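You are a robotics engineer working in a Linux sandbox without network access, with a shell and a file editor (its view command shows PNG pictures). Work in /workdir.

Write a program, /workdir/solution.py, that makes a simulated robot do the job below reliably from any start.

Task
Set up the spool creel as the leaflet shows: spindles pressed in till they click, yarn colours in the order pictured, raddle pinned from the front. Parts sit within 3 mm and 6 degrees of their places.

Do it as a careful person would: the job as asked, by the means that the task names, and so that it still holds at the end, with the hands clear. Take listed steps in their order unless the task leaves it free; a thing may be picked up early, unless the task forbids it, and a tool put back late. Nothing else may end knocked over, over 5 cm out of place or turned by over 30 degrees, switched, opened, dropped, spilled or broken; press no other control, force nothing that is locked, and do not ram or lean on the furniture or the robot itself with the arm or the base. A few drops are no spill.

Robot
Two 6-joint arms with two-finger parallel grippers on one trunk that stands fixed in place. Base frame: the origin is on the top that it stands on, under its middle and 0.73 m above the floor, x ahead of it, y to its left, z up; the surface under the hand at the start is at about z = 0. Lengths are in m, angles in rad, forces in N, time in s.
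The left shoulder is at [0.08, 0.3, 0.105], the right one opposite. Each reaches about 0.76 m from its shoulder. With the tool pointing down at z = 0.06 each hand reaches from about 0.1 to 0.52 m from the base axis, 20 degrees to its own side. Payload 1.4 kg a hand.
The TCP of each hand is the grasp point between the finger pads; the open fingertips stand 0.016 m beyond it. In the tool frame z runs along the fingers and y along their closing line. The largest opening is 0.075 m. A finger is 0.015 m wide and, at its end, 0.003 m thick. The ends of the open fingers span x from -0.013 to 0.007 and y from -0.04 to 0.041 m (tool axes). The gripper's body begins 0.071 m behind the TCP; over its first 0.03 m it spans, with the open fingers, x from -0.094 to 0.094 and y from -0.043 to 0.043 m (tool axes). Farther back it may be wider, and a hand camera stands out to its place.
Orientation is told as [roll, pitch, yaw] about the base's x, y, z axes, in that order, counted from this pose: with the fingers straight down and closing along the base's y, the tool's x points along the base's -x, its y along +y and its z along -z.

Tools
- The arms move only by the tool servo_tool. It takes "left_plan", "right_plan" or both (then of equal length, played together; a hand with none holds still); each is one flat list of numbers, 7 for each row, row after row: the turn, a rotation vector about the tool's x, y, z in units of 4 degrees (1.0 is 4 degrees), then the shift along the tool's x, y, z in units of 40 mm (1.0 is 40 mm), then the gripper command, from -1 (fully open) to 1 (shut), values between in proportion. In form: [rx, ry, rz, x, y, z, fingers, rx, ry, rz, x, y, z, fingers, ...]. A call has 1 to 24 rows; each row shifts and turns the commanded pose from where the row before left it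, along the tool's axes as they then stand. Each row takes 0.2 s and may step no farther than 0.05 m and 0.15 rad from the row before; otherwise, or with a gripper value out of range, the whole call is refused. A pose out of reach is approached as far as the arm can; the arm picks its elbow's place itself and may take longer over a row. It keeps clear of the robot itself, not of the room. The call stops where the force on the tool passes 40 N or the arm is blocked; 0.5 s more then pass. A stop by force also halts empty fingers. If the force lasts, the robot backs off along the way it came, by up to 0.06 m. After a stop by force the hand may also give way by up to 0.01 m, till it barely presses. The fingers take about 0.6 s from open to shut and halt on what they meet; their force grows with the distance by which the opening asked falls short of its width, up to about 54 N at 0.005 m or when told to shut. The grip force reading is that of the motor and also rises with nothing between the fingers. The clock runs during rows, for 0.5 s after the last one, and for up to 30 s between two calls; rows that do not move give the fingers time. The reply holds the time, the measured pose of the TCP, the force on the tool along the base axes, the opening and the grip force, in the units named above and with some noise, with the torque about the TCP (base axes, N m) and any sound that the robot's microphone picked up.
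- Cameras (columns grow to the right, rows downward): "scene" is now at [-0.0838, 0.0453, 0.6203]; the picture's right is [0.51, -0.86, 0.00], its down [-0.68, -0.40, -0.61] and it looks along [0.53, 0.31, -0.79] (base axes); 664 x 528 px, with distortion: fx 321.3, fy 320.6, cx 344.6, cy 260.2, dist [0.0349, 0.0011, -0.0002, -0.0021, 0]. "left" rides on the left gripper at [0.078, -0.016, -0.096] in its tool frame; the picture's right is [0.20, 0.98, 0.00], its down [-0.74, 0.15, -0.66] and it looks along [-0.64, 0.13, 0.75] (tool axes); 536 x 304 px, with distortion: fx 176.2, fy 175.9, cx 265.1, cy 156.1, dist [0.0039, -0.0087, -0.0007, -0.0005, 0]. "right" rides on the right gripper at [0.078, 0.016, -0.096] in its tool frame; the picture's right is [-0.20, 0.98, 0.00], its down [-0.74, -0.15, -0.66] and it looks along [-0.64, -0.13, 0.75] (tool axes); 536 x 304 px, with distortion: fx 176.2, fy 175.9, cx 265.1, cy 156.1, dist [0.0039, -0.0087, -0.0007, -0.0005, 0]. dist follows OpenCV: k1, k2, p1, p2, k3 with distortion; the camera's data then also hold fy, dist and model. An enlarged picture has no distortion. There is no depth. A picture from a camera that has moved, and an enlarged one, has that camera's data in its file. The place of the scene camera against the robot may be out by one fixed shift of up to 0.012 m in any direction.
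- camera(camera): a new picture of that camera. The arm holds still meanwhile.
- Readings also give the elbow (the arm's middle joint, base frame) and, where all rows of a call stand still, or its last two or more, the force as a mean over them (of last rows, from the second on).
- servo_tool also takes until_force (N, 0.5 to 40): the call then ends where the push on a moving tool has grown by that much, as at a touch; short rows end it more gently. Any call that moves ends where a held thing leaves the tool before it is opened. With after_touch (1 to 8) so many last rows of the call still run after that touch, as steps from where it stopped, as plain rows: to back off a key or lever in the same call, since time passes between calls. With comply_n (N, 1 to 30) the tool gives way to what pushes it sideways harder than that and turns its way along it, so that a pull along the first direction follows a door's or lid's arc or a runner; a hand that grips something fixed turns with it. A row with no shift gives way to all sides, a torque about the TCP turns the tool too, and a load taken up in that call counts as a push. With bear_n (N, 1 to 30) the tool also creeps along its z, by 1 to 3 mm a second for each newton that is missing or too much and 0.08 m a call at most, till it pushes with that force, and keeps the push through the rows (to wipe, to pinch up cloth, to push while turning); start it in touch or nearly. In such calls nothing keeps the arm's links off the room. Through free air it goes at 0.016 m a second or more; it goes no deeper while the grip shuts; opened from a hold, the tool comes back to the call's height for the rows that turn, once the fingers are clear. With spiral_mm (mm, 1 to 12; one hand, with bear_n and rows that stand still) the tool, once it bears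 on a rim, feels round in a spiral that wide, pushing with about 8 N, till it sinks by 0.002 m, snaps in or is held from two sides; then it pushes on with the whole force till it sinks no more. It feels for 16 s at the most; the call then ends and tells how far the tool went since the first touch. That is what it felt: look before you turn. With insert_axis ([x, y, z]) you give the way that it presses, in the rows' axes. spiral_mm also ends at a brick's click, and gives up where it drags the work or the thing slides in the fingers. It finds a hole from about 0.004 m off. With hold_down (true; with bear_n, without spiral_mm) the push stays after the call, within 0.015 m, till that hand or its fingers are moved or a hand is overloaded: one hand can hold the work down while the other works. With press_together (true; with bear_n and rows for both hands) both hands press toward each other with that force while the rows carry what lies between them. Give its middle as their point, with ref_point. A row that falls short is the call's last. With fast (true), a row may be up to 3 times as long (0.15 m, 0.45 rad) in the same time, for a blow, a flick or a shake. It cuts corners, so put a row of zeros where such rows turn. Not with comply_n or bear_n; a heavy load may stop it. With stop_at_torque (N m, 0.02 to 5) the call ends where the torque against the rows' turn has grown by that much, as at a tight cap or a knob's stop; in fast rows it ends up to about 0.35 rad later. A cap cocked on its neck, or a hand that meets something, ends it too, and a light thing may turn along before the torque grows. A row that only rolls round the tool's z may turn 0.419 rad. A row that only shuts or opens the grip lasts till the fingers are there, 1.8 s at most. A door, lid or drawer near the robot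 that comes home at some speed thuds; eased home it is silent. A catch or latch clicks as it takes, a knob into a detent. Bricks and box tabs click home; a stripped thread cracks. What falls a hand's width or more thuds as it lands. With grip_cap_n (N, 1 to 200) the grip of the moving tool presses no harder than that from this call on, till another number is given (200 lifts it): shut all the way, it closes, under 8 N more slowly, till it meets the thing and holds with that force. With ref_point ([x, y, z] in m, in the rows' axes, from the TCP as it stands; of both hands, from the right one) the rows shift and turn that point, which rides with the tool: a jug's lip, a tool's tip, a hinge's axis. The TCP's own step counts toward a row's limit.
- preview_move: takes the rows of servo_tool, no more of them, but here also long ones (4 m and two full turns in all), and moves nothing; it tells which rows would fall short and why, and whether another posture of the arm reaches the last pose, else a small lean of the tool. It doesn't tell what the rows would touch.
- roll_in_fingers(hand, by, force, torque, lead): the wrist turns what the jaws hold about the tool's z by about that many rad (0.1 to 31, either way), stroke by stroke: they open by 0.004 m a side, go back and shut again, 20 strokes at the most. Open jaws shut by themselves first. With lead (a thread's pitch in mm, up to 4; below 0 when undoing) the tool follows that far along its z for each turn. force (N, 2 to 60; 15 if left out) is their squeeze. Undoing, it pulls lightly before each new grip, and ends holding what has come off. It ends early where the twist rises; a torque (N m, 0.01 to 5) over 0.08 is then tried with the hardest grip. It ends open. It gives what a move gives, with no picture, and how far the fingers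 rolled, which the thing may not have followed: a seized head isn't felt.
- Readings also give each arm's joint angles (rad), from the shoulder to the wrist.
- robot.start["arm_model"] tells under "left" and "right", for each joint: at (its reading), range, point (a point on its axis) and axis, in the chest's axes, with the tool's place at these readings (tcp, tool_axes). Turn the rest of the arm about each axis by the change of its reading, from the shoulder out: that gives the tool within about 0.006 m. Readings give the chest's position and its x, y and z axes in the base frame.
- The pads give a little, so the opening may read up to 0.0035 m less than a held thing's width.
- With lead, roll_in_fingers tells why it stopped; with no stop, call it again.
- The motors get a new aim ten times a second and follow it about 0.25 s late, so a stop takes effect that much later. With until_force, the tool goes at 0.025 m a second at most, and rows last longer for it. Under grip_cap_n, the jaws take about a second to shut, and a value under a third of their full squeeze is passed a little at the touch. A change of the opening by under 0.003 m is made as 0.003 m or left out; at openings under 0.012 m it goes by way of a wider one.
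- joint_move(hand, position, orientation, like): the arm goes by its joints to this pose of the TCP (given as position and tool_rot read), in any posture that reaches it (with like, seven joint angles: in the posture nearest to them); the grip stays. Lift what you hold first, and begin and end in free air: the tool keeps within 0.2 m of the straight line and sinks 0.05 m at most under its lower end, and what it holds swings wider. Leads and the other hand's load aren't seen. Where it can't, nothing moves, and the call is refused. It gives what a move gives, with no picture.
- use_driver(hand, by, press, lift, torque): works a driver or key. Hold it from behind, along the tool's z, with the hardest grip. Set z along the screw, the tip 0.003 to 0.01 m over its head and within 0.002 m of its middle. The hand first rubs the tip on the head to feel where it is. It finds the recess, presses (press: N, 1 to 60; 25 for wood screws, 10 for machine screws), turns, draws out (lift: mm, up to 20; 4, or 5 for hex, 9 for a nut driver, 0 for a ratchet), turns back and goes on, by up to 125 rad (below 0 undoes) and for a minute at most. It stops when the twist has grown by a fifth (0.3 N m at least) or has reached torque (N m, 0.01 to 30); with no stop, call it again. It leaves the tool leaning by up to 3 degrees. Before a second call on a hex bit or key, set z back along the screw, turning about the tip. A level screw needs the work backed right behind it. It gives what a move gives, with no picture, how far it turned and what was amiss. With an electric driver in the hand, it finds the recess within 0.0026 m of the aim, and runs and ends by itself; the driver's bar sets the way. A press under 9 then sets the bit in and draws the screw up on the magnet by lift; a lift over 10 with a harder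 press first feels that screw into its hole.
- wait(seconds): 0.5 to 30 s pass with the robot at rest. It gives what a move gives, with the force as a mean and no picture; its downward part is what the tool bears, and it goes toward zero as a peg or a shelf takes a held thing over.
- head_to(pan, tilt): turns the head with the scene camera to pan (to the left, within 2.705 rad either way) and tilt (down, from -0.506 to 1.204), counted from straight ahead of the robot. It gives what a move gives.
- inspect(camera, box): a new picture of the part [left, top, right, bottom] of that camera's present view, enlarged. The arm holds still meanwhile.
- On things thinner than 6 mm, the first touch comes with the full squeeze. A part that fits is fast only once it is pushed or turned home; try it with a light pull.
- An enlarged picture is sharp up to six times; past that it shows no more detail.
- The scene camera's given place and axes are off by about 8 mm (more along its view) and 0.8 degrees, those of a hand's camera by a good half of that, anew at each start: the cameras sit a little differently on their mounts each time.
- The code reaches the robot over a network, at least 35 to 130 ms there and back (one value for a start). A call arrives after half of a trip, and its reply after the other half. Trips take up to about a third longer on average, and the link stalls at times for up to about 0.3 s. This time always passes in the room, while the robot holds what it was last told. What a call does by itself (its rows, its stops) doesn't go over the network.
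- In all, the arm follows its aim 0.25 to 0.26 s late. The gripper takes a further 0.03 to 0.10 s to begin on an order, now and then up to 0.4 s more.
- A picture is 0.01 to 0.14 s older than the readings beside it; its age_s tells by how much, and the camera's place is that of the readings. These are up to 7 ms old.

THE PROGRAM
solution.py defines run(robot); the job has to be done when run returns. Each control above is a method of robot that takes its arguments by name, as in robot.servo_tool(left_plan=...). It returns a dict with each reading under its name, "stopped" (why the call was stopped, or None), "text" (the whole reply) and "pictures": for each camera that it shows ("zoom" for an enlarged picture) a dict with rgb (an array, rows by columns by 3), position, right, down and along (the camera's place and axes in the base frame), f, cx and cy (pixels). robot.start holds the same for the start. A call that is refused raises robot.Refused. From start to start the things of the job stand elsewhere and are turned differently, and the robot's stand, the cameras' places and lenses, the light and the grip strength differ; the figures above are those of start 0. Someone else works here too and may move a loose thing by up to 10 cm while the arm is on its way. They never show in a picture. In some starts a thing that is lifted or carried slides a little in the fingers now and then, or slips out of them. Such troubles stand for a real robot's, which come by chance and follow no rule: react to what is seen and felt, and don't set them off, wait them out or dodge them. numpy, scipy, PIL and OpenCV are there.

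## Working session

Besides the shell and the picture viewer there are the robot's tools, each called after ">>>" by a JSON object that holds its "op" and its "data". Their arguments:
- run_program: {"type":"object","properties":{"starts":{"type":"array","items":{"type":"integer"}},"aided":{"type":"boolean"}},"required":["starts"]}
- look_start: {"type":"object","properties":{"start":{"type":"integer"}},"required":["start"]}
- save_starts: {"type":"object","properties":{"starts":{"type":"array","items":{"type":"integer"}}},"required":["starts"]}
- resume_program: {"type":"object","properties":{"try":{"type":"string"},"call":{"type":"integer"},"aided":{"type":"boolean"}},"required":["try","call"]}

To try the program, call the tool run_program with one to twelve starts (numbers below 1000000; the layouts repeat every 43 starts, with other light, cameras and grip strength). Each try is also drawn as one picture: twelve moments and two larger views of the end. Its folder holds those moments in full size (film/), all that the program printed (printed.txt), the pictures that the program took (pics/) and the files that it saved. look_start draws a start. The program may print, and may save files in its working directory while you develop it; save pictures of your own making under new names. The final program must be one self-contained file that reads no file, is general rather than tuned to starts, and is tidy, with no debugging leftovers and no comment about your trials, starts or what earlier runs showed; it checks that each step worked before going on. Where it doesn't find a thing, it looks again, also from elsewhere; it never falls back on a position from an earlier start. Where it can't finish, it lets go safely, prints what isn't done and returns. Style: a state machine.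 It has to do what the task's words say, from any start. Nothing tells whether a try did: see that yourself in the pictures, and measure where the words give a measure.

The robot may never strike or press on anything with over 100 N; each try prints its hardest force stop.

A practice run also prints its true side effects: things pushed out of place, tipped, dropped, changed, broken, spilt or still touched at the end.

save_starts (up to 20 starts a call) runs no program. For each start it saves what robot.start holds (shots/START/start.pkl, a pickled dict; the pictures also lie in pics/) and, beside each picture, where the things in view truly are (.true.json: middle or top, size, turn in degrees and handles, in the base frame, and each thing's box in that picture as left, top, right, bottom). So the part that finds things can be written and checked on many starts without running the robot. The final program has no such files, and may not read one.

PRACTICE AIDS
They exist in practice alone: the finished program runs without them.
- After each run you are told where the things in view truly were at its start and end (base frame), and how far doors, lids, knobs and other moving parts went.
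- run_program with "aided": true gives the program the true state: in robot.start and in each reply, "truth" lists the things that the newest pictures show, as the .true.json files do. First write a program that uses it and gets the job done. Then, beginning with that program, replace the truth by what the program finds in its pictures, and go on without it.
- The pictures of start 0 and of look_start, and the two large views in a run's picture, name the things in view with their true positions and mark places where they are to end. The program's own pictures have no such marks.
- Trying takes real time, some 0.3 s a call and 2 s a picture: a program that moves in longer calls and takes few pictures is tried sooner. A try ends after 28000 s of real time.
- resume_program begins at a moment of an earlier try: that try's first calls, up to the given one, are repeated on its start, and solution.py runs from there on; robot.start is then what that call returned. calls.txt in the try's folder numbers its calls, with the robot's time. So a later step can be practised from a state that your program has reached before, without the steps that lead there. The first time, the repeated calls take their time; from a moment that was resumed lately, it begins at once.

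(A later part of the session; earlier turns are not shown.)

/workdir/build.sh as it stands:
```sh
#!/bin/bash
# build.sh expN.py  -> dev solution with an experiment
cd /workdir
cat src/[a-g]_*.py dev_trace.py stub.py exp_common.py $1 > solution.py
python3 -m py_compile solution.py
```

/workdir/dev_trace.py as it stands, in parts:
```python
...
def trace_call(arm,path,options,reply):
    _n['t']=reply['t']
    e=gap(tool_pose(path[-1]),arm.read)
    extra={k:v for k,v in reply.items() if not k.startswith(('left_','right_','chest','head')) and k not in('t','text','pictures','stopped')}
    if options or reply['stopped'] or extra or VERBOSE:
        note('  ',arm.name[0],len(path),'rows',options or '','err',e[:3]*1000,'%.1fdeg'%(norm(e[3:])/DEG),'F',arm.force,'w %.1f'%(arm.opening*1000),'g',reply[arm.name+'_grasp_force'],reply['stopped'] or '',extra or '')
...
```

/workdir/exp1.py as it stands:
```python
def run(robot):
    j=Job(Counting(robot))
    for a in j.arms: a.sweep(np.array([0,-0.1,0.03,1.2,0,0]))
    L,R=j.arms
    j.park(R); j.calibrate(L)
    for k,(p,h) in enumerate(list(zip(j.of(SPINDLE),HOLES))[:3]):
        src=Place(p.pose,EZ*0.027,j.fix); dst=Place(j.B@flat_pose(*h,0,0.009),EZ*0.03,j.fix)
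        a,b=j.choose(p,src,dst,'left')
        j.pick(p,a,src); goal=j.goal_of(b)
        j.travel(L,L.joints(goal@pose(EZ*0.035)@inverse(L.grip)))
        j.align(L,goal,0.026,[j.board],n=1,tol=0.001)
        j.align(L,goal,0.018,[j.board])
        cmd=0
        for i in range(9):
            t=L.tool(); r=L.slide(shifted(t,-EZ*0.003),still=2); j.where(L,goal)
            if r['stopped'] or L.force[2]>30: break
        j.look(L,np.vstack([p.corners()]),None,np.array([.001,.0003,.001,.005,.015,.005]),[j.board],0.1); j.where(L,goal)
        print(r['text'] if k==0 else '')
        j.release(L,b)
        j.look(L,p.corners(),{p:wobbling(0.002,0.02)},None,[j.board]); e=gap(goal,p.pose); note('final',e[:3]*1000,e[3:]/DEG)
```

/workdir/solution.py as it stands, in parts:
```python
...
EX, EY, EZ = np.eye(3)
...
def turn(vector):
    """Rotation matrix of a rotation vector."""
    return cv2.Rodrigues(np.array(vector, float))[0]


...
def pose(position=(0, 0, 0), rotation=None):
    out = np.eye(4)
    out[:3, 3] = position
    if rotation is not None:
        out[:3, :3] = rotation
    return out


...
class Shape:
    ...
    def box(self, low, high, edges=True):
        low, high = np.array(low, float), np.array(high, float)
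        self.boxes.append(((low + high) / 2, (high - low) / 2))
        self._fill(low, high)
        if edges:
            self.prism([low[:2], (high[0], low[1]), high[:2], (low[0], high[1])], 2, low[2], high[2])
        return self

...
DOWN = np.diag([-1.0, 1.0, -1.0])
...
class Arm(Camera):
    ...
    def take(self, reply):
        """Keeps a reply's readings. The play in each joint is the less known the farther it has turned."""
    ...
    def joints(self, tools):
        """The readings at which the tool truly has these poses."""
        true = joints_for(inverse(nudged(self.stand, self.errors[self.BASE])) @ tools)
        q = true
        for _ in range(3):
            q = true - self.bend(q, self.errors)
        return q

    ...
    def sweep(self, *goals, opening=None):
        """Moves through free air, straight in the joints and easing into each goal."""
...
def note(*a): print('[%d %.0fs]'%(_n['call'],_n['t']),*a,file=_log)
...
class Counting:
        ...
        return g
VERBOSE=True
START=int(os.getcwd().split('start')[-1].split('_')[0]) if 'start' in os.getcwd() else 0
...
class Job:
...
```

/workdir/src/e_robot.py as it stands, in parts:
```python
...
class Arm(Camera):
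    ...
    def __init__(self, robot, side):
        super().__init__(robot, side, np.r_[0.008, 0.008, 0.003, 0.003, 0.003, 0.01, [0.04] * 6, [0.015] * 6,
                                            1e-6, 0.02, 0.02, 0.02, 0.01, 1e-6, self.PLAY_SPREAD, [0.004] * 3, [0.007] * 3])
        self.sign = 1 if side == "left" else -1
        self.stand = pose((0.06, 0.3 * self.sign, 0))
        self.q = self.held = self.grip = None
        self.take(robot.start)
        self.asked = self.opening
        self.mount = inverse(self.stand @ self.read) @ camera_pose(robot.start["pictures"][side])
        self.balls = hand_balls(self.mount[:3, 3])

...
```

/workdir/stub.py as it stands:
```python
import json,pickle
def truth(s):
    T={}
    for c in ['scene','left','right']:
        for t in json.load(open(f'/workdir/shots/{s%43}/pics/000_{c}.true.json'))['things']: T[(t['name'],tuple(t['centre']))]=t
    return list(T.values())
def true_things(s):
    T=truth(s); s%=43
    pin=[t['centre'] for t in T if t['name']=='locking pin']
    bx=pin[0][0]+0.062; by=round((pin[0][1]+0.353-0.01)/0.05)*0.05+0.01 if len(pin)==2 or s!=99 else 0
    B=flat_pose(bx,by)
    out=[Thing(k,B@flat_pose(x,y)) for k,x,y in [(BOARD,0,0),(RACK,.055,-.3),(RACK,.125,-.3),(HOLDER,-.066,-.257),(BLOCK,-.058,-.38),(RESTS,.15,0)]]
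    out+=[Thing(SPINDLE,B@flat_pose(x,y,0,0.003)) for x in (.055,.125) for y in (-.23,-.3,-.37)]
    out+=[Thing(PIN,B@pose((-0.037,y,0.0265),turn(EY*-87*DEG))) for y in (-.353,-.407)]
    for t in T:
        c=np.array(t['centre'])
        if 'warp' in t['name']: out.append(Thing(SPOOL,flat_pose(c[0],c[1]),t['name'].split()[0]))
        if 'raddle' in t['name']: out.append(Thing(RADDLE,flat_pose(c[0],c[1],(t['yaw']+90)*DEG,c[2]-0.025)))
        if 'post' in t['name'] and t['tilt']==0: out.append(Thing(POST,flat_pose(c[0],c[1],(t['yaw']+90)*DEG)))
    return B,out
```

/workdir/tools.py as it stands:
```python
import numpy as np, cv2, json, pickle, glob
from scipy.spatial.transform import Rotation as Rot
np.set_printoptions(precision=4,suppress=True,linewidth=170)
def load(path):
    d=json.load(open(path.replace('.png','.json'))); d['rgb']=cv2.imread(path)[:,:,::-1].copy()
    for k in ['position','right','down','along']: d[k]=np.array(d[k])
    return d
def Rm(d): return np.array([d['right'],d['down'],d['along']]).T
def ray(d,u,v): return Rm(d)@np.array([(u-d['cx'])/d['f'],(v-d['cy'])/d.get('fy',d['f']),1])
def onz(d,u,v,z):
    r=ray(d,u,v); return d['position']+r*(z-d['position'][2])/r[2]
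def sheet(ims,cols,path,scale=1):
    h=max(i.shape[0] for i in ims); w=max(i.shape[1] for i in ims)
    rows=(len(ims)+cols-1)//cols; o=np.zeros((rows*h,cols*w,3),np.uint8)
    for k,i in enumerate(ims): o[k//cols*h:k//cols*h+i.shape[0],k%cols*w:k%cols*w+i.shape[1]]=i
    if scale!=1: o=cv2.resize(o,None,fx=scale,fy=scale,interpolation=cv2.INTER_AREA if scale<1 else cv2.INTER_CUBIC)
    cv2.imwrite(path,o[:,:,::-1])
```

```bash
cd /workdir; sed -i 's/        self.asked = self.opening$/        self.asked = min(self.opening, WIDEST)/' src/e_robot.py
cat > fake.py <<'E'
"""Kinematic stand-in for the robot, to catch plain coding errors: python3 fake.py START"""
import sys,os,pickle,runpy,numpy as np
from scipy.spatial.transform import Rotation as Rot
s=int(sys.argv[1]); os.makedirs(f'/tmp/fake_start{s}',exist_ok=True); os.chdir(f'/tmp/fake_start{s}')
D=np.diag([-1.,1,-1])
class Robot:
    class Refused(Exception): pass
    def __init__(r): r.start=pickle.load(open(f'/workdir/shots/{s}/start.pkl','rb')); r.now={k:v for k,v in r.start.items() if k not in('pictures','arm_model')}
    def servo_tool(r,**kw):
        for side in('left','right'):
            if side+'_plan' in kw:
                rows=np.array(kw[side+'_plan']).reshape(-1,7); assert len(rows)<=24 and np.abs(rows[:,6]).max()<=1
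                p=np.array(r.now[side+'_position']); R=Rot.from_euler('xyz',r.now[side+'_tool_rot']).as_matrix()@D
                for w in rows: p=p+R@w[3:6]*.04; R=R@Rot.from_rotvec(np.radians(w[:3]*4)).as_matrix()
                r.now[side+'_position']=list(p); r.now[side+'_tool_rot']=list(Rot.from_matrix(R@D).as_euler('xyz')); r.now[side+'_opening']=(1-rows[-1,6])*.0375
        return dict(r.now)
    def wait(r,**kw): return dict(r.now)
    head_to=wait
    def camera(r,camera): return {'pictures':r.start['pictures']}
    def inspect(r,camera,box):
        d=dict(r.start['pictures'][camera]); k=d['rgb'].shape[1]/(box[2]-box[0]); d.update(f=d['f']*k,cx=(d['cx']-box[0])*k,cy=(d['cy']-box[1])*k,rgb=d['rgb']*0+100)
        return {'pictures':{'zoom':d}}
runpy.run_path('/workdir/solution.py')['run'](Robot())
E
./build.sh exp1.py; python3 fake.py 0 2>&1 | tail; tail -5 /tmp/fake_start0/out.txt
```

```text
right_wrist_torque: [0.01, 0.02, 0.02]
right_opening: 0.0751
right_grasp_force: 0.0
right_joint angles: [0.005, 0.433, 0.0, 1.272, 1.429, 1.562, 0.012]
right_elbow: [0.1909, -0.299, 0.345]
chest position: [0.0002, 0.0, 0.1051]
chest axes: [[1.0, 0.0, 0.0], [0.0, 1.0, 0.0], [0.0, 0.0, 1.0]]
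head pan, tilt: [0.538, 0.913]


[101 0s]    l 3 rows  err [ 0. -0.  0.] 0.0deg F [-0.6 -0.7  0.6] w 16.0 g 0.1  
[102 0s]    l 5 rows  err [0. 0. 0.] 0.0deg F [-0.6 -0.7  0.6] w 16.0 g 0.1  
[103 0s]    pic 27 l f414 r70 spindle 0.00/112 base 0.00/74 | [0. 0. 0. 0. 0. 0.] [0. 0. 0. 0. 0. 0.]
[103 0s] NOT SEEN
[103 0s] final [-0.  0. -9.] [ 0.  0. -0.]
```

>>> {"op": "run_program", "data": {"starts": [0]}}

```text
start 0: the program ran to its end; ended at 171 s after 173 calls; force stops 0; side effects: none; picture: runs/015_start0/film.png
truly, at the start (base frame, m): blue warp spool middle [0.327, 0.695, 0.034], turned -92.0 degrees; orange warp spool middle [0.136, 0.556, 0.034], turned -98.0 degrees; cream warp spool middle [0.49, 0.687, 0.034], turned -93.0 degrees; green warp spool middle [0.102, 0.663, 0.034], turned 119.0 degrees; yellow warp spool middle [0.268, 0.574, 0.034], turned -91.0 degrees; red warp spool middle [0.506, 0.609, 0.034], turned 124.0 degrees; forked post middle [0.45, -0.089, 0.043], turned 79.0 degrees; forked post middle [0.247, -0.087, 0.043], turned 136.0 degrees; raddle middle [0.458, 0.36, 0.027], turned -90.0 degrees; locking pin middle [0.246, 0.007, 0.028], turned -90.0 degrees; locking pin middle [0.246, -0.047, 0.028], turned -90.0 degrees; spool spindle middle [0.363, 0.13, 0.057], turned -90.0 degrees; spool spindle middle [0.363, 0.06, 0.057], turned -90.0 degrees; spool spindle middle [0.363, -0.01, 0.057], turned -90.0 degrees; spool spindle middle [0.433, 0.13, 0.057], turned -90.0 degrees; spool spindle middle [0.433, 0.06, 0.057], turned -90.0 degrees
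truly, at the end (base frame, m): blue warp spool middle [0.327, 0.695, 0.034], turned -92.0 degrees; orange warp spool middle [0.136, 0.556, 0.034], turned -98.0 degrees; cream warp spool middle [0.49, 0.687, 0.034], turned -93.0 degrees; green warp spool middle [0.102, 0.663, 0.034], turned 119.0 degrees; yellow warp spool middle [0.268, 0.574, 0.034], turned -91.0 degrees; red warp spool middle [0.506, 0.609, 0.034], turned 124.0 degrees; forked post middle [0.45, -0.089, 0.043], turned 79.0 degrees; forked post middle [0.247, -0.087, 0.043], turned 136.0 degrees; raddle middle [0.457, 0.36, 0.027], turned -90.0 degrees; locking pin middle [0.246, 0.007, 0.028], turned -90.0 degrees; locking pin middle [0.246, -0.047, 0.028], turned -90.0 degrees; spool spindle middle [0.366, 0.485, 0.064], turned -60.0 degrees; spool spindle middle [0.377, 0.435, 0.031], turned -96.0 degrees; spool spindle middle [0.415, 0.351, 0.037], turned -119.0 degrees; spool spindle middle [0.433, 0.13, 0.057], turned -90.0 degrees; spool spindle middle [0.433, 0.06, 0.057], turned -90.0 degrees
t: 65.8
left_position: [0.3628, 0.497, 0.0841]
left_tool_rot: [0.068, -0.805, -0.037]
left_contact_force: [-5.0, -0.1, 15.3]
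left_mean force: [-5.0, -1.28, 15.43]
left_wrist_torque: [-0.28, 0.52, -0.05]
left_opening: 0.007
left_grasp_force: 54.2
left_joint angles: [-0.724, -0.08, 0.0, 2.213, 0.321, 1.107, -0.564]
left_elbow: [0.059, 0.299, 0.368]
right_position: [-0.1691, -0.5587, 0.1283]
right_tool_rot: [0.009, -0.272, -2.302]
right_contact_force: [0.6, 0.5, 0.1]
right_mean force: [-0.01, 0.22, 0.11]
right_wrist_torque: [0.04, 0.01, 0.02]
right_opening: 0.0751
right_grasp_force: 0.0
right_joint angles: [-2.3, 0.195, 0.0, 1.587, 1.087, 1.562, 0.002]
right_elbow: [0.013, -0.3529, 0.3639]
left joints allow a turn about the tool's z of: [1.396, -2.793]
chest position: [0.0002, 0.0, 0.1051]
chest axes: [[1.0, 0.0, 0.0002], [0.0, 1.0, 0.0002], [-0.0002, -0.0002, 1.0]]
head pan, tilt: [0.538, 0.913]
```

```bash
cd /workdir; d=$(ls -d runs/*/ | tail -1); echo $d; head -120 $d/out.txt | cut -c1-220
```

```text
runs/015_start0/
[1 2s]    l 6 rows  err [-0.65 -0.5   0.16] 1.1deg F [ 3.9 -0.6  4.2] w 75.1 g 0.0  {"left joints allow a turn about the tool's z of": [2.094, -2.094]}
[2 4s]    r 6 rows  err [-0.95  0.7  -0.74] 1.1deg F [4.4 1.4 3.6] w 75.1 g 0.0  {"right joints allow a turn about the tool's z of": [2.094, -2.094]}
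[2 4s] way 1 0.1s
[3 9s]    r 29 rows  err [ 55.62 -37.47   4.56] 11.2deg F [0.5 0.6 2.3] w 75.1 g 0.0  {"right joints allow a turn about the tool's z of": [2.094, -2.094]}
[4 10s]    r 29 rows  err [ 2.82 -0.27 -3.14] 0.5deg F [ 3.9  4.6 -3.2] w 75.1 g 0.0  {"right joints allow a turn about the tool's z of": [2.094, -2.094]}
[4 10s] way 1 0.0s
[5 12s]    l 2 rows  err [-2.07 -0.03 -1.81] 0.4deg F [ 4.6 -0.1  4.1] w 75.1 g 0.1  {"left joints allow a turn about the tool's z of": [2.094, -2.094]}
[6 12s] fingers True [-2.23 -1.89  3.91 -3.26  0.54  2.83]
[7 12s]    pic 1 l f193 r68 base 0.91/208 rack 0.70/107 rack 0.57/135 rests 0.31/69 | [ 0.2  3.6  4.1 -0.8  3.6 -1.3]
[7 12s] way 1 0.1s
[8 14s]    l 9 rows  err [0.04 0.71 2.84] 0.9deg F [-6.6 -2.6 -4.2] w 75.1 g 0.0  {"left joints allow a turn about the tool's z of": [1.222, -2.793]}
[9 14s]    pic 2 l f152 r17 rack 0.58/51 rack 0.77/147 | [ 1.8 -1.4  0.2 -0.1  0.6 -0.1]
[9 14s] way 1 0.1s
[10 18s]    l 15 rows  err [-0.81 -0.61 -3.14] 2.3deg F [ 4.7 -0.9  1.9] w 75.1 g 0.0  {"left joints allow a turn about the tool's z of": [2.793, -1.396]}
[11 18s]    pic 3 l f283 r18 base 0.93/151 rests 0.69/112 | [ 0.8  1.2 -2.2  0.8  1.   0. ]
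[11 18s] choose spindle left tilt 45 [ 0.  0. 70.] 0.008 0.5873450868629667 0.5871038290607288
[11 18s] way 2 0.1s
[12 22s]    l 12 rows  err [0.95 0.3  0.07] 2.1deg F [ 3.2 -0.5  3. ] w 25.7 g 0.1  {"left joints allow a turn about the tool's z of": [2.094, -2.094]}
[13 23s]    l 5 rows  err [ 0.52 -2.79  0.33] 0.6deg F [-0.6  0.2  2.6] w 25.7 g 0.1  {"left joints allow a turn about the tool's z of": [2.094, -2.094]}
[14 23s]    pic 4 l f314 r39 spindle 0.79/142 base 0.96/41 rack 0.76/221 rack 0.74/186 rests 0.67/33 | [ 0.9  4.6 -5.3  0.4 -0.4 -0.3] [ 1.  -0.6  0.   0.   0.   0. ]
[15 24s]    l 3 rows  err [-0.25  1.74 -0.42] 1.1deg F [-0.1  1.2  0.7] w 25.7 g 0.1  {"left joints allow a turn about the tool's z of": [2.094, -2.094]}
[16 25s]    l 1 rows  err [ 2.31 -1.27  1.66] 0.7deg F [-3.7  4.1 -2.2] w 25.7 g 0.1  {"left joints allow a turn about the tool's z of": [2.094, -2.094]}
[17 26s]    l 1 rows  err [ 3.   -1.1   2.17] 0.6deg F [-4.   3.2 -3.1] w 25.7 g 0.1  {"left joints allow a turn about the tool's z of": [2.094, -2.094]}
[18 27s]    l 1 rows  err [ 0.39  0.08 -1.22] 0.2deg F [ 4.4 -1.7  0.7] w 25.7 g 0.1  {"left joints allow a turn about the tool's z of": [2.094, -2.094]}
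[19 27s]    pic 5 l f274 r13 spindle 0.73/142 base 0.85/63 rack 0.80/210 rack 0.75/171 rests 0.71/24 | [ 0.4  0.7 -0.2  0.1 -0.2  0.1] [-0. -0.  0.  0.  0.  0.]
[20 28s]    l 2 rows  err [-4.56  2.92 -2.22] 1.3deg F [-4.6  3.4 -2.1] w 25.7 g 0.0  {"left joints allow a turn about the tool's z of": [2.094, -2.094]}
[21 29s]    l 1 rows  err [ 0.91 -0.51  0.76] 0.3deg F [-4.3  3.2 -1.4] w 25.7 g 0.1  {"left joints allow a turn about the tool's z of": [2.094, -2.094]}
[22 29s]    l 1 rows  err [1.7  0.37 0.85] 0.3deg F [ 3.6 -2.1  0.8] w 25.7 g 0.0  {"left joints allow a turn about the tool's z of": [2.094, -2.094]}
[23 30s]    l 1 rows  err [-1.31  0.24 -1.24] 0.2deg F [ 4.8 -2.2  0. ] w 25.7 g 0.0  {"left joints allow a turn about the tool's z of": [2.094, -2.094]}
[24 30s]    pic 6 l f255 r9 spindle 0.74/123 base 0.83/63 rack 0.80/210 rack 0.64/171 rests 0.65/22 | [ 0.4  0.2 -0.3  0.  -0.1  0.1] [ 0.6 -0.2  0.   0.   0.   0. ]
[25 31s]    l 1 rows  err [-0.35  1.04 -0.95] 0.4deg F [-3.   1.8 -3.1] w 25.7 g 0.1  {"left joints allow a turn about the tool's z of": [2.094, -2.094]}
[26 32s]    l 1 rows  err [ 2.53 -1.88  3.25] 1.0deg F [-4.3  2.9 -2.3] w 25.7 g 0.0  {"left joints allow a turn about the tool's z of": [2.094, -2.094]}
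[27 32s]    l 1 rows  err [ 1.11 -2.12  2.06] 0.7deg F [-1.3  1.5  2. ] w 25.7 g 0.1  {"left joints allow a turn about the tool's z of": [2.094, -2.094]}
[28 33s]    l 1 rows  err [-0.81 -0.95 -1.14] 0.4deg F [-3.7  4.  -1.7] w 25.7 g 0.0  {"left joints allow a turn about the tool's z of": [2.094, -2.094]}
[28 33s] pre-close [ 0.86  0.91  1.06 -1.3  -6.85  1.72]
[29 35s]    l 3 rows {'grip_cap_n': 200} err [-0.4  1.1 -0.8] 0.3deg F [-1.5  1.3 -1. ] w 7.0 g 53.9  {"left joints allow a turn about the tool's z of": [2.094, -2.094]}
[30 36s]    l 3 rows  err [ 0.16 -0.05 -2.88] 0.1deg F [ 0.8  0.8 -5.3] w 7.0 g 53.7  {"left joints allow a turn about the tool's z of": [2.094, -2.094]}
[31 36s]    pic 7 l f288 r12 spindle 0.68/99 base 0.74/37 rack 0.77/144 rack 0.77/164 | [-0.7  0.3 -0.3  0.1  0.1 -0. ] [-0.7  0.2 -1.  -0.1 -1.   0.1]
[31 36s] grip off [ -1.63   0.38  -0.11  -2.22 -17.77   2.18]
[31 36s] way 3 0.1s
[32 38s]    l 5 rows  err [1.11 0.18 1.49] 0.4deg F [ 0.   0.8 -3.8] w 7.0 g 53.8  {"left joints allow a turn about the tool's z of": [2.094, -2.094]}
[33 41s]    l 15 rows  err [-3.82  1.21  3.73] 1.6deg F [-0.9 -3.1 -0.8] w 7.0 g 54.2  {"left joints allow a turn about the tool's z of": [1.571, -2.793]}
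[34 42s]    l 3 rows  err [-4.35 -3.69 -3.33] 1.1deg F [-1.2 -0.4  2.5] w 7.0 g 53.9  {"left joints allow a turn about the tool's z of": [1.396, -2.793]}
[35 43s]    l 1 rows  err [ 0.7  -0.44  1.05] 0.5deg F [ 0.4 -0.4  3. ] w 7.0 g 53.8  {"left joints allow a turn about the tool's z of": [1.396, -2.618]}
[36 44s]    l 1 rows  err [2.8  2.16 1.25] 0.8deg F [-3.5 -4.3 -2.4] w 7.0 g 53.9  {"left joints allow a turn about the tool's z of": [1.396, -2.793]}
[37 45s]    l 1 rows  err [2.1  1.16 0.85] 0.4deg F [-1.4 -3.  -3.9] w 7.0 g 54.1  {"left joints allow a turn about the tool's z of": [1.396, -2.793]}
[38 46s]    l 1 rows  err [-0.29  0.66 -0.54] 0.2deg F [-1.7 -4.  -4.1] w 7.0 g 53.6  {"left joints allow a turn about the tool's z of": [1.396, -2.793]}
[39 46s]    pic 8 l f240 r8 spindle 0.81/99 base 0.86/80 | [ 2.  -2.1  0.7 -0.7 -0.3  0.4] [-0.  -0.1  0.4  0.1 -0.2 -0.1]
[39 46s] align h 0.026 off [ 0.96 -2.99  0.46] [-1.03  0.16  0.27]
[40 46s]    l 1 rows  err [-1.25 -3.49  0.54] 1.0deg F [ 1.1 -0.5  3.1] w 7.0 g 53.9  {"left joints allow a turn about the tool's z of": [1.396, -2.793]}
[41 47s]    l 1 rows  err [-0.07  0.01 -0.1 ] 0.3deg F [-2.5 -3.2 -0.3] w 7.0 g 54.1  {"left joints allow a turn about the tool's z of": [1.396, -2.793]}
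[42 48s]    l 1 rows  err [ 0.22  0.53 -0.62] 0.4deg F [1.8 0.8 1.5] w 7.0 g 54.1  {"left joints allow a turn about the tool's z of": [1.396, -2.793]}
[43 49s]    l 1 rows  err [-0.59  1.43 -1.23] 0.3deg F [5.6 4.4 0.3] w 7.0 g 53.9  {"left joints allow a turn about the tool's z of": [1.396, -2.793]}
[44 49s]    pic 9 l f254 r8 spindle 0.76/99 base 0.89/80 | [-0.   0.  -0.  -0.   0.1  0.1] [-0.   0.   0.2  0.  -0.2 -0. ]
[44 49s] align h 0.018 off [ 0.67  1.76 -1.58] [ 0.14 -0.28 -0.03]
[45 50s]    l 1 rows  err [1.26 0.42 0.46] 0.7deg F [-2.3 -0.7 -3.2] w 7.0 g 54.1  {"left joints allow a turn about the tool's z of": [1.396, -2.793]}
[46 50s]    l 1 rows  err [0.65 1.22 0.45] 0.6deg F [ 0.3  0.2 -3.1] w 7.0 g 54.2  {"left joints allow a turn about the tool's z of": [1.396, -2.793]}
[47 51s]    l 1 rows  err [ 1.25 -0.08  0.25] 0.3deg F [-1.9 -1.6 -3.5] w 7.0 g 54.3  {"left joints allow a turn about the tool's z of": [1.396, -2.793]}
[48 52s]    l 1 rows  err [-0.15  0.53  0.74] 0.2deg F [-3.2 -3.7 -3. ] w 7.0 g 53.8  {"left joints allow a turn about the tool's z of": [1.396, -2.793]}
[49 52s]    pic 10 l f251 r8 spindle 0.77/99 base 0.83/77 | [-0.   0.1  0.4  0.  -0.1  0.1] [ 0.   0.   0.1  0.  -0.2 -0. ]
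[49 52s] align h 0.018 off [0.53 0.59 1.17] [-0.16 -0.17  0.31]
[50 53s]    l 1 rows  err [ 0.14 -0.78  1.09] 0.3deg F [-3.  -1.6 -2.1] w 7.0 g 54.1  {"left joints allow a turn about the tool's z of": [1.396, -2.793]}
[51 54s]    l 1 rows  err [-0.47  0.02 -0.42] 0.5deg F [-2.3 -2.8 -0.1] w 7.0 g 53.8  {"left joints allow a turn about the tool's z of": [1.396, -2.793]}
[52 54s]    l 1 rows  err [-1.87 -2.38 -2.94] 0.8deg F [2.3 3.  0. ] w 7.0 g 54.7  {"left joints allow a turn about the tool's z of": [1.396, -2.793]}
[53 55s]    l 1 rows  err [0.62 0.61 1.33] 0.1deg F [-2.5 -2.2 -2.2] w 7.0 g 54.4  {"left joints allow a turn about the tool's z of": [1.396, -2.793]}
[54 55s]    pic 11 l f249 r8 spindle 0.76/99 base 0.85/80 | [-0.4  0.1  0.1 -0.   0.   0.1] [ 0.   0.   0.1 -0.  -0.1  0. ]
[54 55s] align h 0.018 off [0.93 0.76 1.24] [-0.06 -0.14  0.11]
[55 57s]    l 3 rows  err [-0.64 -0.34  0.67] 0.2deg F [0.4 0.3 2.4] w 7.0 g 53.9  {"left joints allow a turn about the tool's z of": [1.396, -2.793]}
[55 57s]    at [ 0.03  0.72 16.95] [-0.08 -0.    0.03]
[56 58s]    l 3 rows  err [-0.44 -0.14  0.27] 0.0deg F [-1.1 -1.1  6. ] w 7.0 g 53.9  {"left joints allow a turn about the tool's z of": [1.396, -2.793]}
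[56 58s]    at [-0.43  0.8  14.21] [-0.08  0.    0.02]
[57 59s]    l 3 rows  err [0.36 0.16 2.57] 0.5deg F [-2.   1.2 11.8] w 7.0 g 54.1  {"left joints allow a turn about the tool's z of": [1.396, -2.793]}
[57 59s]    at [ 0.63  0.5  13.74] [-0.28 -0.48  0.  ]
[58 60s]    l 3 rows  err [ 1.96  0.36 -0.83] 0.5deg F [-0.3  0.9  3.8] w 7.0 g 53.4  {"left joints allow a turn about the tool's z of": [1.396, -2.793]}
[58 60s]    at [ 2.82 -0.63  9.93] [-0.65 -0.74 -0.31]
[59 61s]    l 3 rows  err [-0.14 -0.34  0.27] 0.1deg F [ 0.2 -0.5  2.5] w 7.0 g 53.8  {"left joints allow a turn about the tool's z of": [1.396, -2.793]}
[59 61s]    at [ 2.52 -0.88  7.21] [-0.66 -0.74 -0.42]
[60 62s]    l 3 rows  err [-0.24  0.56  0.07] 0.0deg F [ 0.  -0.4  3.2] w 7.0 g 53.6  {"left joints allow a turn about the tool's z of": [1.396, -2.793]}
[60 62s]    at [ 2.59 -0.32  4.28] [-0.67 -0.74 -0.43]
[61 64s]    l 3 rows  err [-0.04  0.46 -0.12] 0.2deg F [-0.1 -0.5  3.4] w 7.0 g 53.9  {"left joints allow a turn about the tool's z of": [1.396, -2.793]}
[61 64s]    at [2.51 0.08 1.17] [-0.68 -0.52 -0.33]
[62 65s]    l 3 rows  err [ 0.96 -1.54  1.48] 0.5deg F [-2.2  0.1 10.1] w 7.0 g 54.4  {"left joints allow a turn about the tool's z of": [1.396, -2.793]}
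[62 65s]    at [ 3.   -1.66 -0.42] [-0.66 -0.87 -0.64]
[63 66s]    l 3 rows  err [-0.25 -0.24  1.78] 0.1deg F [-5.  -0.1 15.3] w 7.0 g 54.2  {"left joints allow a turn about the tool's z of": [1.396, -2.793]}
[63 66s]    at [ 2.65 -1.84 -1.61] [-0.73 -0.83 -0.66]
[64 66s]    pic 12 l f265 r8 spindle 0.76/80 base 0.77/74 | [ 1.   0.4  1.6  0.1 -0.3  0. ] [-0.   0.   0.   0.   0.1 -0. ]
[64 66s]    at [ 4.17 -1.9   0.68] [-0.73 -1.11 -0.61]
[65 67s]    l 3 rows  err [-1.5  1.5 -4.8] 0.7deg F [-0.2  0.5  3.3] w 15.9 g 0.1  {"left joints allow a turn about the tool's z of": [1.396, -2.793]}
[66 69s]    l 5 rows  err [ 2.32  5.16 -0.81] 1.3deg F [ 0.8 -0.8 -4.2] w 15.9 g 0.0  {"left joints allow a turn about the tool's z of": [1.396, -2.793]}
[67 69s]    pic 13 l f371 r20 spindle 0.65/100 base 0.89/76 | [-0.4 -1.1 -0.9 -0.3  0.3  0. ] [-1.4 -2.2 -3.9  0.3  0.2  0. ]
[67 69s] final [ 0.77  0.15 -8.2 ] [ 0.41 -0.6  -0.17]
[67 69s] choose spindle left tilt 30 [ 0.  0. 70.] 0.008 0.5880669018255954 0.5874934031727401
[67 69s] way 3 0.1s
[68 71s]    l 3 rows  err [ 0.39 -0.77  1.43] 0.5deg F [ 0.  -0.9 -3.3] w 25.9 g 0.2  {"left joints allow a turn about the tool's z of": [1.396, -2.793]}
[69 75s]    l 18 rows  err [-5.39 -3.77  4.43] 1.4deg F [-2.8  2.8 -2.5] w 25.9 g 0.0  {"left joints allow a turn about the tool's z of": [2.094, -2.094]}
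[70 76s]    l 3 rows  err [-6.68  5.03 -1.05] 1.8deg F [0.5 0.1 2.7] w 25.9 g 0.1  {"left joints allow a turn about the tool's z of": [2.094, -2.094]}
[71 76s]    pic 14 l f353 r21 spindle 0.72/123 rack 0.71/170 rack 0.88/200 block 0.98/12 | [ 0.2  0.2  0.3  0.4 -0.5 -0.4] [ 0.6 -0.6  0.   0.   0.   0. ]
[72 78s]    l 4 rows  err [ 1.85 -1.74  1.78] 0.6deg F [-1.3  1.7  1.5] w 25.9 g 0.0  {"left joints allow a turn about the tool's z of": [2.094, -2.094]}
[73 78s]    l 1 rows  err [ 2.61 -1.32 -0.12] 0.6deg F [-1.8  2.1  0.7] w 25.9 g 0.2  {"left joints allow a turn about the tool's z of": [2.094, -2.094]}
[74 79s]    l 1 rows  err [ 1.4  -1.11 -0.44] 0.4deg F [ 4.8 -3.9  0.9] w 25.9 g 0.0  {"left joints allow a turn about the tool's z of": [2.094, -2.094]}
[75 80s]    l 1 rows  err [ 0.19 -1.11 -0.65] 0.3deg F [ 0.9  0.1 -2.2] w 25.9 g 0.1  {"left joints allow a turn about the tool's z of": [2.094, -2.094]}
[76 80s]    pic 15 l f294 r14 spindle 0.84/123 rack 0.66/157 rack 0.83/173 | [ 1.1  1.6 -0.4  0.3 -0.   0.3] [ 0.1 -0.4  0.   0.   0.   0. ]
[77 81s]    l 2 rows  err [-1.99  5.15  1.34] 0.8deg F [-1.   0.8  2.1] w 25.9 g 0.1  {"left joints allow a turn about the tool's z of": [2.094, -2.094]}
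[78 82s]    l 1 rows  err [-0.41  0.6  -2.46] 0.5deg F [-2.4  3.2  0.4] w 25.9 g 0.1  {"left joints allow a turn about the tool's z of": [2.094, -2.094]}
[79 82s]    l 1 rows  err [-0.35 -2.47 -1.15] 0.4deg F [ 4.9 -3.   1.5] w 25.9 g 0.0  {"left joints allow a turn about the tool's z of": [2.094, -2.094]}
[80 83s]    l 1 rows  err [ 2.01 -1.83  1.45] 0.7deg F [-3.4  2.1 -1.8] w 25.9 g 0.0  {"left joints allow a turn about the tool's z of": [2.094, -2.094]}
[81 83s]    pic 16 l f269 r9 spindle 0.86/139 rack 0.67/151 rack 0.81/162 | [-0.2 -0.8  0.  -0.1  0.  -0.2] [0.2 0.2 0.  0.  0.  0. ]
[82 84s]    l 1 rows  err [ 0.84 -2.3   1.75] 0.5deg F [ 1.7 -0.8  0.4] w 25.9 g 0.1  {"left joints allow a turn about the tool's z of": [2.094, -2.094]}
[83 85s]    l 1 rows  err [-1.78  0.59 -0.76] 0.3deg F [-2.3  0.8 -3. ] w 25.9 g 0.0  {"left joints allow a turn about the tool's z of": [2.094, -2.094]}
[84 86s]    l 1 rows  err [-1.31  0.87 -0.16] 0.4deg F [ 0.  -1.6  0. ] w 25.9 g 0.0  {"left joints allow a turn about the tool's z of": [2.094, -2.094]}
[85 86s]    l 1 rows  err [-1.33  1.25 -0.47] 0.5deg F [ 3.3 -4.1  1. ] w 25.9 g 0.1  {"left joints allow a turn about the tool's z of": [2.094, -2.094]}
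[85 86s] pre-close [ 1.38 -1.27  0.35 -6.37 -4.46 -2.95]
[86 88s]    l 3 rows {'grip_cap_n': 200} err [ 0.2  0.1 -0.1] 0.1deg F [ 4.3 -4.3  2.4] w 7.0 g 54.0  {"left joints allow a turn about the tool's z of": [2.094, -2.094]}
[87 89s]    l 3 rows  err [ 3.8  -2.61 -1.8 ] 0.8deg F [ 0.3 -1.1 -4.6] w 7.0 g 53.7  {"left joints allow a turn about the tool's z of": [2.094, -2.094]}
[88 89s]    pic 17 l f315 r12 spindle 0.84/91 rack 0.63/94 rack 0.86/164 | [-0.2 -0.1 -0.4  0.   0.1 -0.1] [-1.4  0.   0.5  0.  -1.1 -0. ]
[88 89s] grip off [ -2.58   0.04   1.13   0.02 -18.99  -0.01]
[88 89s] way 3 0.1s
[89 90s]    l 3 rows  err [ 2.35 -2.45  0.65] 0.4deg F [-0.4  0.7 -4.1] w 7.0 g 54.1  {"left joints allow a turn about the tool's z of": [2.094, -2.094]}
[90 95s]    l 19 rows  err [-3.16  6.02  5.83] 1.3deg F [5.1 2.7 2.1] w 7.0 g 54.1  {"left joints allow a turn about the tool's z of": [1.222, -3.142]}
[91 96s]    l 3 rows  err [-7.08 -2.93 -0.64] 1.5deg F [3.2 3.7 1.8] w 7.0 g 54.1  {"left joints allow a turn about the tool's z of": [1.222, -3.142]}
```

```bash
cd /workdir; sed -i "s/and k not in('t','text','pictures','stopped')}/and k not in('t','text','pictures','stopped') and 'allow' not in k}/" dev_trace.py
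cat > sh.py <<'E'
import sys,glob,cv2,numpy as np
from tools import sheet
# sh.py RUN cols scale n1 n2 ...   (fit pictures)
d=sorted(glob.glob(f'/workdir/runs/{sys.argv[1]}*'))[-1] if sys.argv[1]!='-' else sorted(glob.glob('/workdir/runs/*'))[-1]
sheet([cv2.imread(f'{d}/fit{int(k):03d}.jpg')[:,:,::-1] for k in sys.argv[4:]],int(sys.argv[2]),'/workdir/view/a.png',float(sys.argv[3]))
E
python3 sh.py - 2 1 6 11 12 13; grep -v ' rows ' runs/015_start0/out.txt | tail -32 | cut -c1-170
```

```text
[119 117s]    at [-4.15 -4.08  8.02] [-1.04  0.21  0.12]
[122 120s]    pic 23 l f406 r20 spindle 0.12/128 base 0.95/132 | [-0.7 -0.1 -0.8 -0.2  0.3 -0. ] [-0.6 -4.3  0.   0.2 -0.1  0. ]
[122 120s] NOT SEEN
[122 120s] final [ 1.99 -4.3   1.05] [-0.88 -0.51 -0.06]
[122 120s] choose spindle left tilt 15 [ 0.  0. 70.] 0.008 0.6011591569209918 0.5874180959827343
[122 120s] way 3 0.1s
[126 128s]    pic 24 l f377 r24 spindle 0.73/123 rack 0.89/84 rack 0.92/126 block 0.84/43 | [ 0.7  0.5  0.1  0.3 -0.4 -0.2] [ 0.4 -0.2  0.   0.   0.   0. ]
[131 132s]    pic 25 l f315 r16 spindle 0.81/141 rack 0.90/76 rack 0.92/122 block 0.86/34 | [ 1.2  1.4  0.2  0.1 -0.2  0.2] [-0.  -0.4  0.   0.   0.   0. ]
[136 135s]    pic 26 l f291 r9 spindle 0.81/123 rack 0.89/73 rack 0.91/114 block 0.92/33 | [ 0.6  0.5  0.2  0.  -0.1  0.2] [-0.1  0.1  0.   0.   0.   0. ]
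[140 138s] pre-close [ 0.85 -1.28  0.82 -3.74 -1.76  2.68]
[143 141s]    pic 27 l f342 r13 spindle 0.91/84 rack 0.88/44 rack 0.90/98 | [ 0.1  0.3 -0.2  0.1  0.   0.1] [-1.2  0.1 -0.   0.1 -1.3 -0. ]
[143 141s] grip off [ -2.75  -0.02   0.37   1.62 -22.15  -0.42]
[143 141s] way 3 0.1s
[151 152s]    pic 28 l f310 r8 spindle 0.92/84 base 0.96/132 | [ 1.  -0.2  0.4 -0.1 -0.4  0.1] [-0.1  0.   0.3  0.  -0.1 -0. ]
[151 152s] align h 0.026 off [ 2.76 -1.68  0.09] [-0.29 -0.47 -0.07]
[156 155s]    pic 29 l f310 r8 spindle 0.93/84 base 0.94/132 | [ 0.3 -0.5  0.  -0.1 -0.  -0. ] [-0.1  0.   0.2 -0.  -0.   0. ]
[156 155s] align h 0.018 off [ 0.63  0.22 -0.57] [ 0.06 -0.19 -0.04]
[161 158s]    pic 30 l f311 r8 spindle 0.93/84 base 0.93/132 | [ 0.1 -0.  -0.   0.  -0.  -0. ] [-0.1  0.   0.1  0.  -0.  -0. ]
[161 158s] align h 0.018 off [-0.56 -0.1  -0.18] [ 0.06  0.21 -0.2 ]
[162 160s]    at [-2.28  0.09 16.78] [-0.05  0.48 -0.2 ]
[163 161s]    at [-4.84 -0.   13.62] [ 0.02  0.85 -0.16]
[164 162s]    at [-5.    0.29 12.91] [ 0.06  0.57 -0.1 ]
[165 163s]    at [-5.31  0.02 12.2 ] [-0.04  0.51 -0.2 ]
[166 164s]    at [-5.43  0.27 11.59] [ 0.06  0.25 -0.14]
[167 165s]    at [-6.87  0.12  9.61] [ 0.02  0.43 -0.13]
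[168 166s]    at [-8.2   0.19  6.77] [-0.02  0.74 -0.02]
[169 168s]    at [-8.3   0.85  5.94] [ 0.    0.7  -0.01]
[170 168s]    pic 31 l f312 r8 spindle 0.91/85 base 0.06/123 | [ 0.1 -0.1  0.3 -0.1 -0.1  0. ] [-0.  -0.1  0.2  0.1 -0.  -0. ]
[170 168s]    at [-8.09  0.36  6.28] [-0.14  0.7  -0.01]
[173 171s]    pic 32 l f447 r22 spindle 0.22/104 base 0.94/95 | [ 0.2 -0.  -0.1  0.1  0.  -0.1] [-0.3  0.9 -0.3 -1.3  0.9  0. ]
[173 171s] NOT SEEN
[173 171s] final [-3.75 -1.03 -4.96] [-0.32  0.36 -0.01]
```

View /workdir/view/a.png

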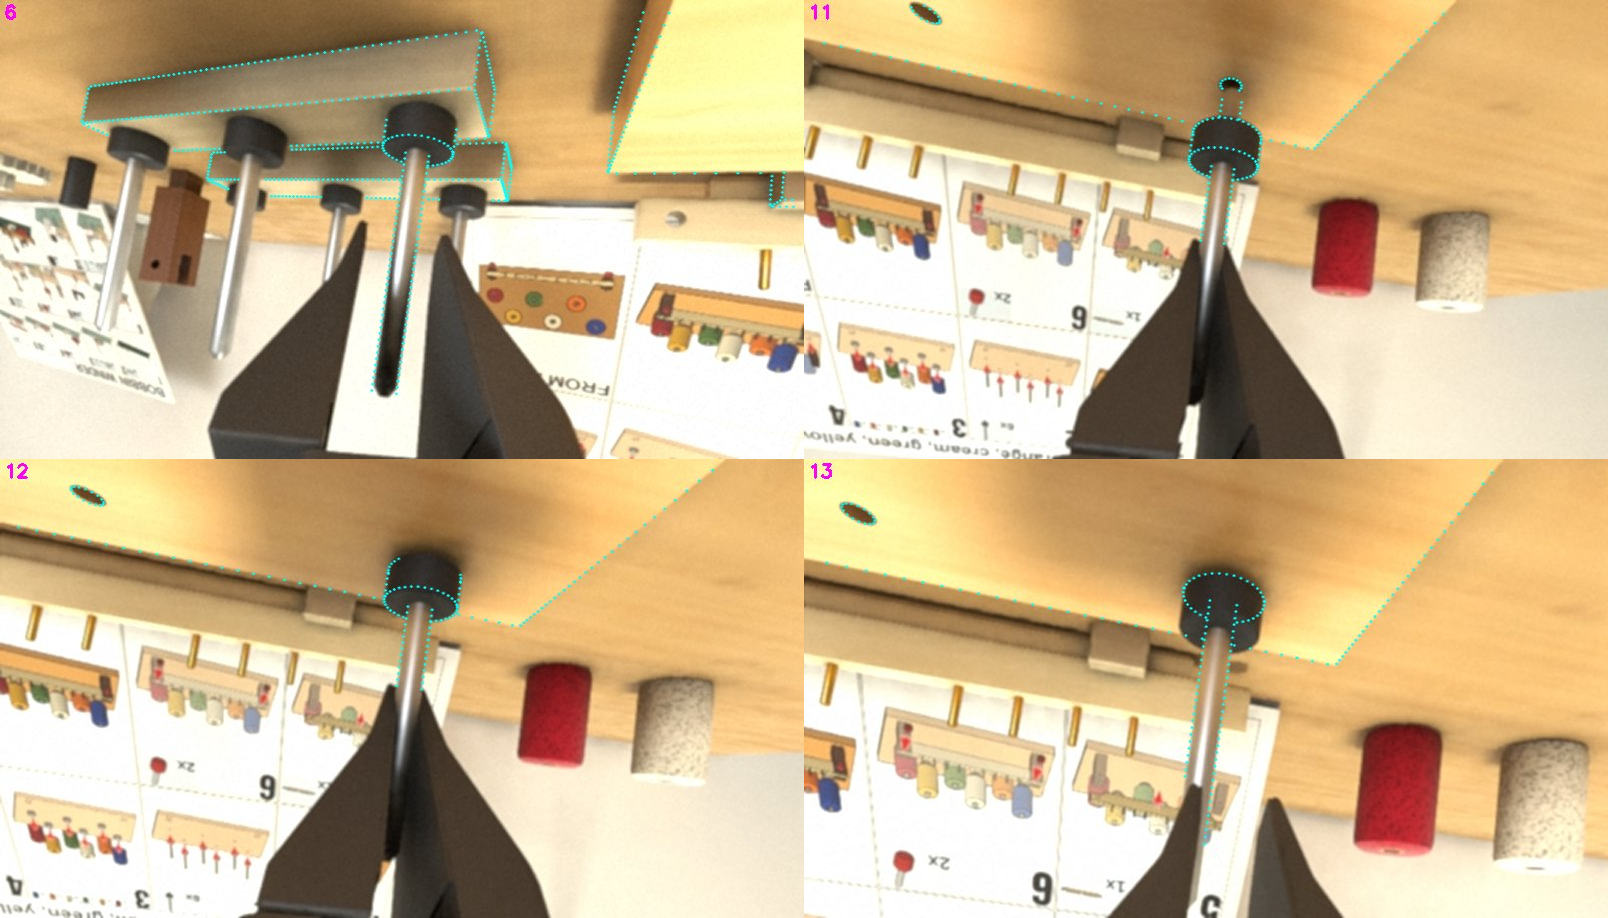

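```bash
cd /workdir; cat > exp2.py <<'E'
def run(robot):
    j=Job(Counting(robot)); L,R=j.arms
    L.sweep(np.array([0,-0.1,0.03,1.2,0,0]))
    L.sweep(L.joints(pose((0.33,0.38,0.15),turn(-EY*0.5)@DOWN)))
    def row(d,n=1,still=0,**kw):
        v=L.read[:3,:3].T@np.array(d)/1000/0.04/n
        r=robot.servo_tool(left_plan=[0,0,0,*map(float,v),-1]*n+[0,0,0,0,0,0,-1]*still,**kw); L.take(r); return r
    def w(s=0.5): r=robot.wait(seconds=s); L.take(r); return r
    p0=L.read[:3,3].copy(); cmd=np.zeros(3)
    def f(): return '%5.1f %5.1f %5.1f'%tuple((L.read[:3,3]-p0)*1000-cmd)
    out=[]
    for k in range(4): w(); out.append(f())
    note('rest',' | '.join(out))
    for d in [(0,0,0),(0,0,0),(3,0,0),(3,0,0),(-3,0,0),(0,1,0),(0,1,0),(0,-1,0),(0,0,-10),(0,0,-1),(0,0,10),(0,10,0)]:
        cmd+=d; row(d); out=[f()]
        for k in range(4): w(); out.append(f())
        note('%-12s'%str(d),' | '.join(out),L.force)
    for d in [(0,0,0),(3,0,0),(3,0,0),(-3,0,0),(0,1,0),(0,1,0),(0,-1,0),(0,0,-10),(0,0,-1),(0,0,10),(0,10,0)]:
        cmd+=d; row(d,1,4); out=[f()]
        for k in range(2): w(); out.append(f())
        note('still %-12s'%str(d),' | '.join(out),L.force)
    out=[]
    for k in range(8): row((0,0,0)); out.append(f())
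    note('zero rows',' | '.join(out))
    for d in [(0,0,-20),(0,0,20),(20,0,0),(-20,0,0)]:
        cmd+=d; row(d,20); out=[f()]
        for k in range(3): w(); out.append(f())
        note('slow %-12s'%str(d),' | '.join(out),L.force)
E
./build.sh exp2.py; sed -i 's/^VERBOSE=True/VERBOSE=False/' solution.py; python3 fake.py 0 2>&1 | tail -3
```

```text
(no output)
```

>>> {"op": "run_program", "data": {"starts": [0]}}

```text
start 0: the program ran to its end; ended at 144 s after 123 calls; force stops 0; side effects: none; picture: runs/016_start0/film.png
truly, at the start (base frame, m): blue warp spool middle [0.327, 0.695, 0.034], turned -92.0 degrees; orange warp spool middle [0.136, 0.556, 0.034], turned -98.0 degrees; cream warp spool middle [0.49, 0.687, 0.034], turned -93.0 degrees; green warp spool middle [0.102, 0.663, 0.034], turned 119.0 degrees; yellow warp spool middle [0.268, 0.574, 0.034], turned -91.0 degrees; red warp spool middle [0.506, 0.609, 0.034], turned 124.0 degrees; forked post middle [0.45, -0.089, 0.043], turned 79.0 degrees; forked post middle [0.247, -0.087, 0.043], turned 136.0 degrees; raddle middle [0.458, 0.36, 0.027], turned -90.0 degrees; locking pin middle [0.246, 0.007, 0.028], turned -90.0 degrees; locking pin middle [0.246, -0.047, 0.028], turned -90.0 degrees; spool spindle middle [0.363, 0.13, 0.057], turned -90.0 degrees; spool spindle middle [0.363, 0.06, 0.057], turned -90.0 degrees; spool spindle middle [0.363, -0.01, 0.057], turned -90.0 degrees; spool spindle middle [0.433, 0.13, 0.057], turned -90.0 degrees; spool spindle middle [0.433, 0.06, 0.057], turned -90.0 degrees
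truly, at the end (base frame, m): blue warp spool middle [0.327, 0.695, 0.034], turned -92.0 degrees; cream warp spool middle [0.49, 0.687, 0.034], turned -93.0 degrees; green warp spool middle [0.102, 0.663, 0.034], turned 119.0 degrees; yellow warp spool middle [0.268, 0.574, 0.034], turned -91.0 degrees; red warp spool middle [0.506, 0.609, 0.034], turned 124.0 degrees; forked post middle [0.45, -0.089, 0.043], turned 79.0 degrees; forked post middle [0.247, -0.087, 0.043], turned 136.0 degrees; raddle middle [0.458, 0.36, 0.027], turned -90.0 degrees; locking pin middle [0.246, 0.007, 0.028], turned -90.0 degrees; locking pin middle [0.246, -0.047, 0.028], turned -90.0 degrees; spool spindle middle [0.363, 0.13, 0.057], turned -90.0 degrees; spool spindle middle [0.363, 0.06, 0.057], turned -90.0 degrees; spool spindle middle [0.363, -0.01, 0.057], turned -90.0 degrees; spool spindle middle [0.433, 0.13, 0.057], turned -90.0 degrees; spool spindle middle [0.433, 0.06, 0.057], turned -90.0 degrees; spool spindle middle [0.433, -0.01, 0.057], turned -90.0 degrees
```

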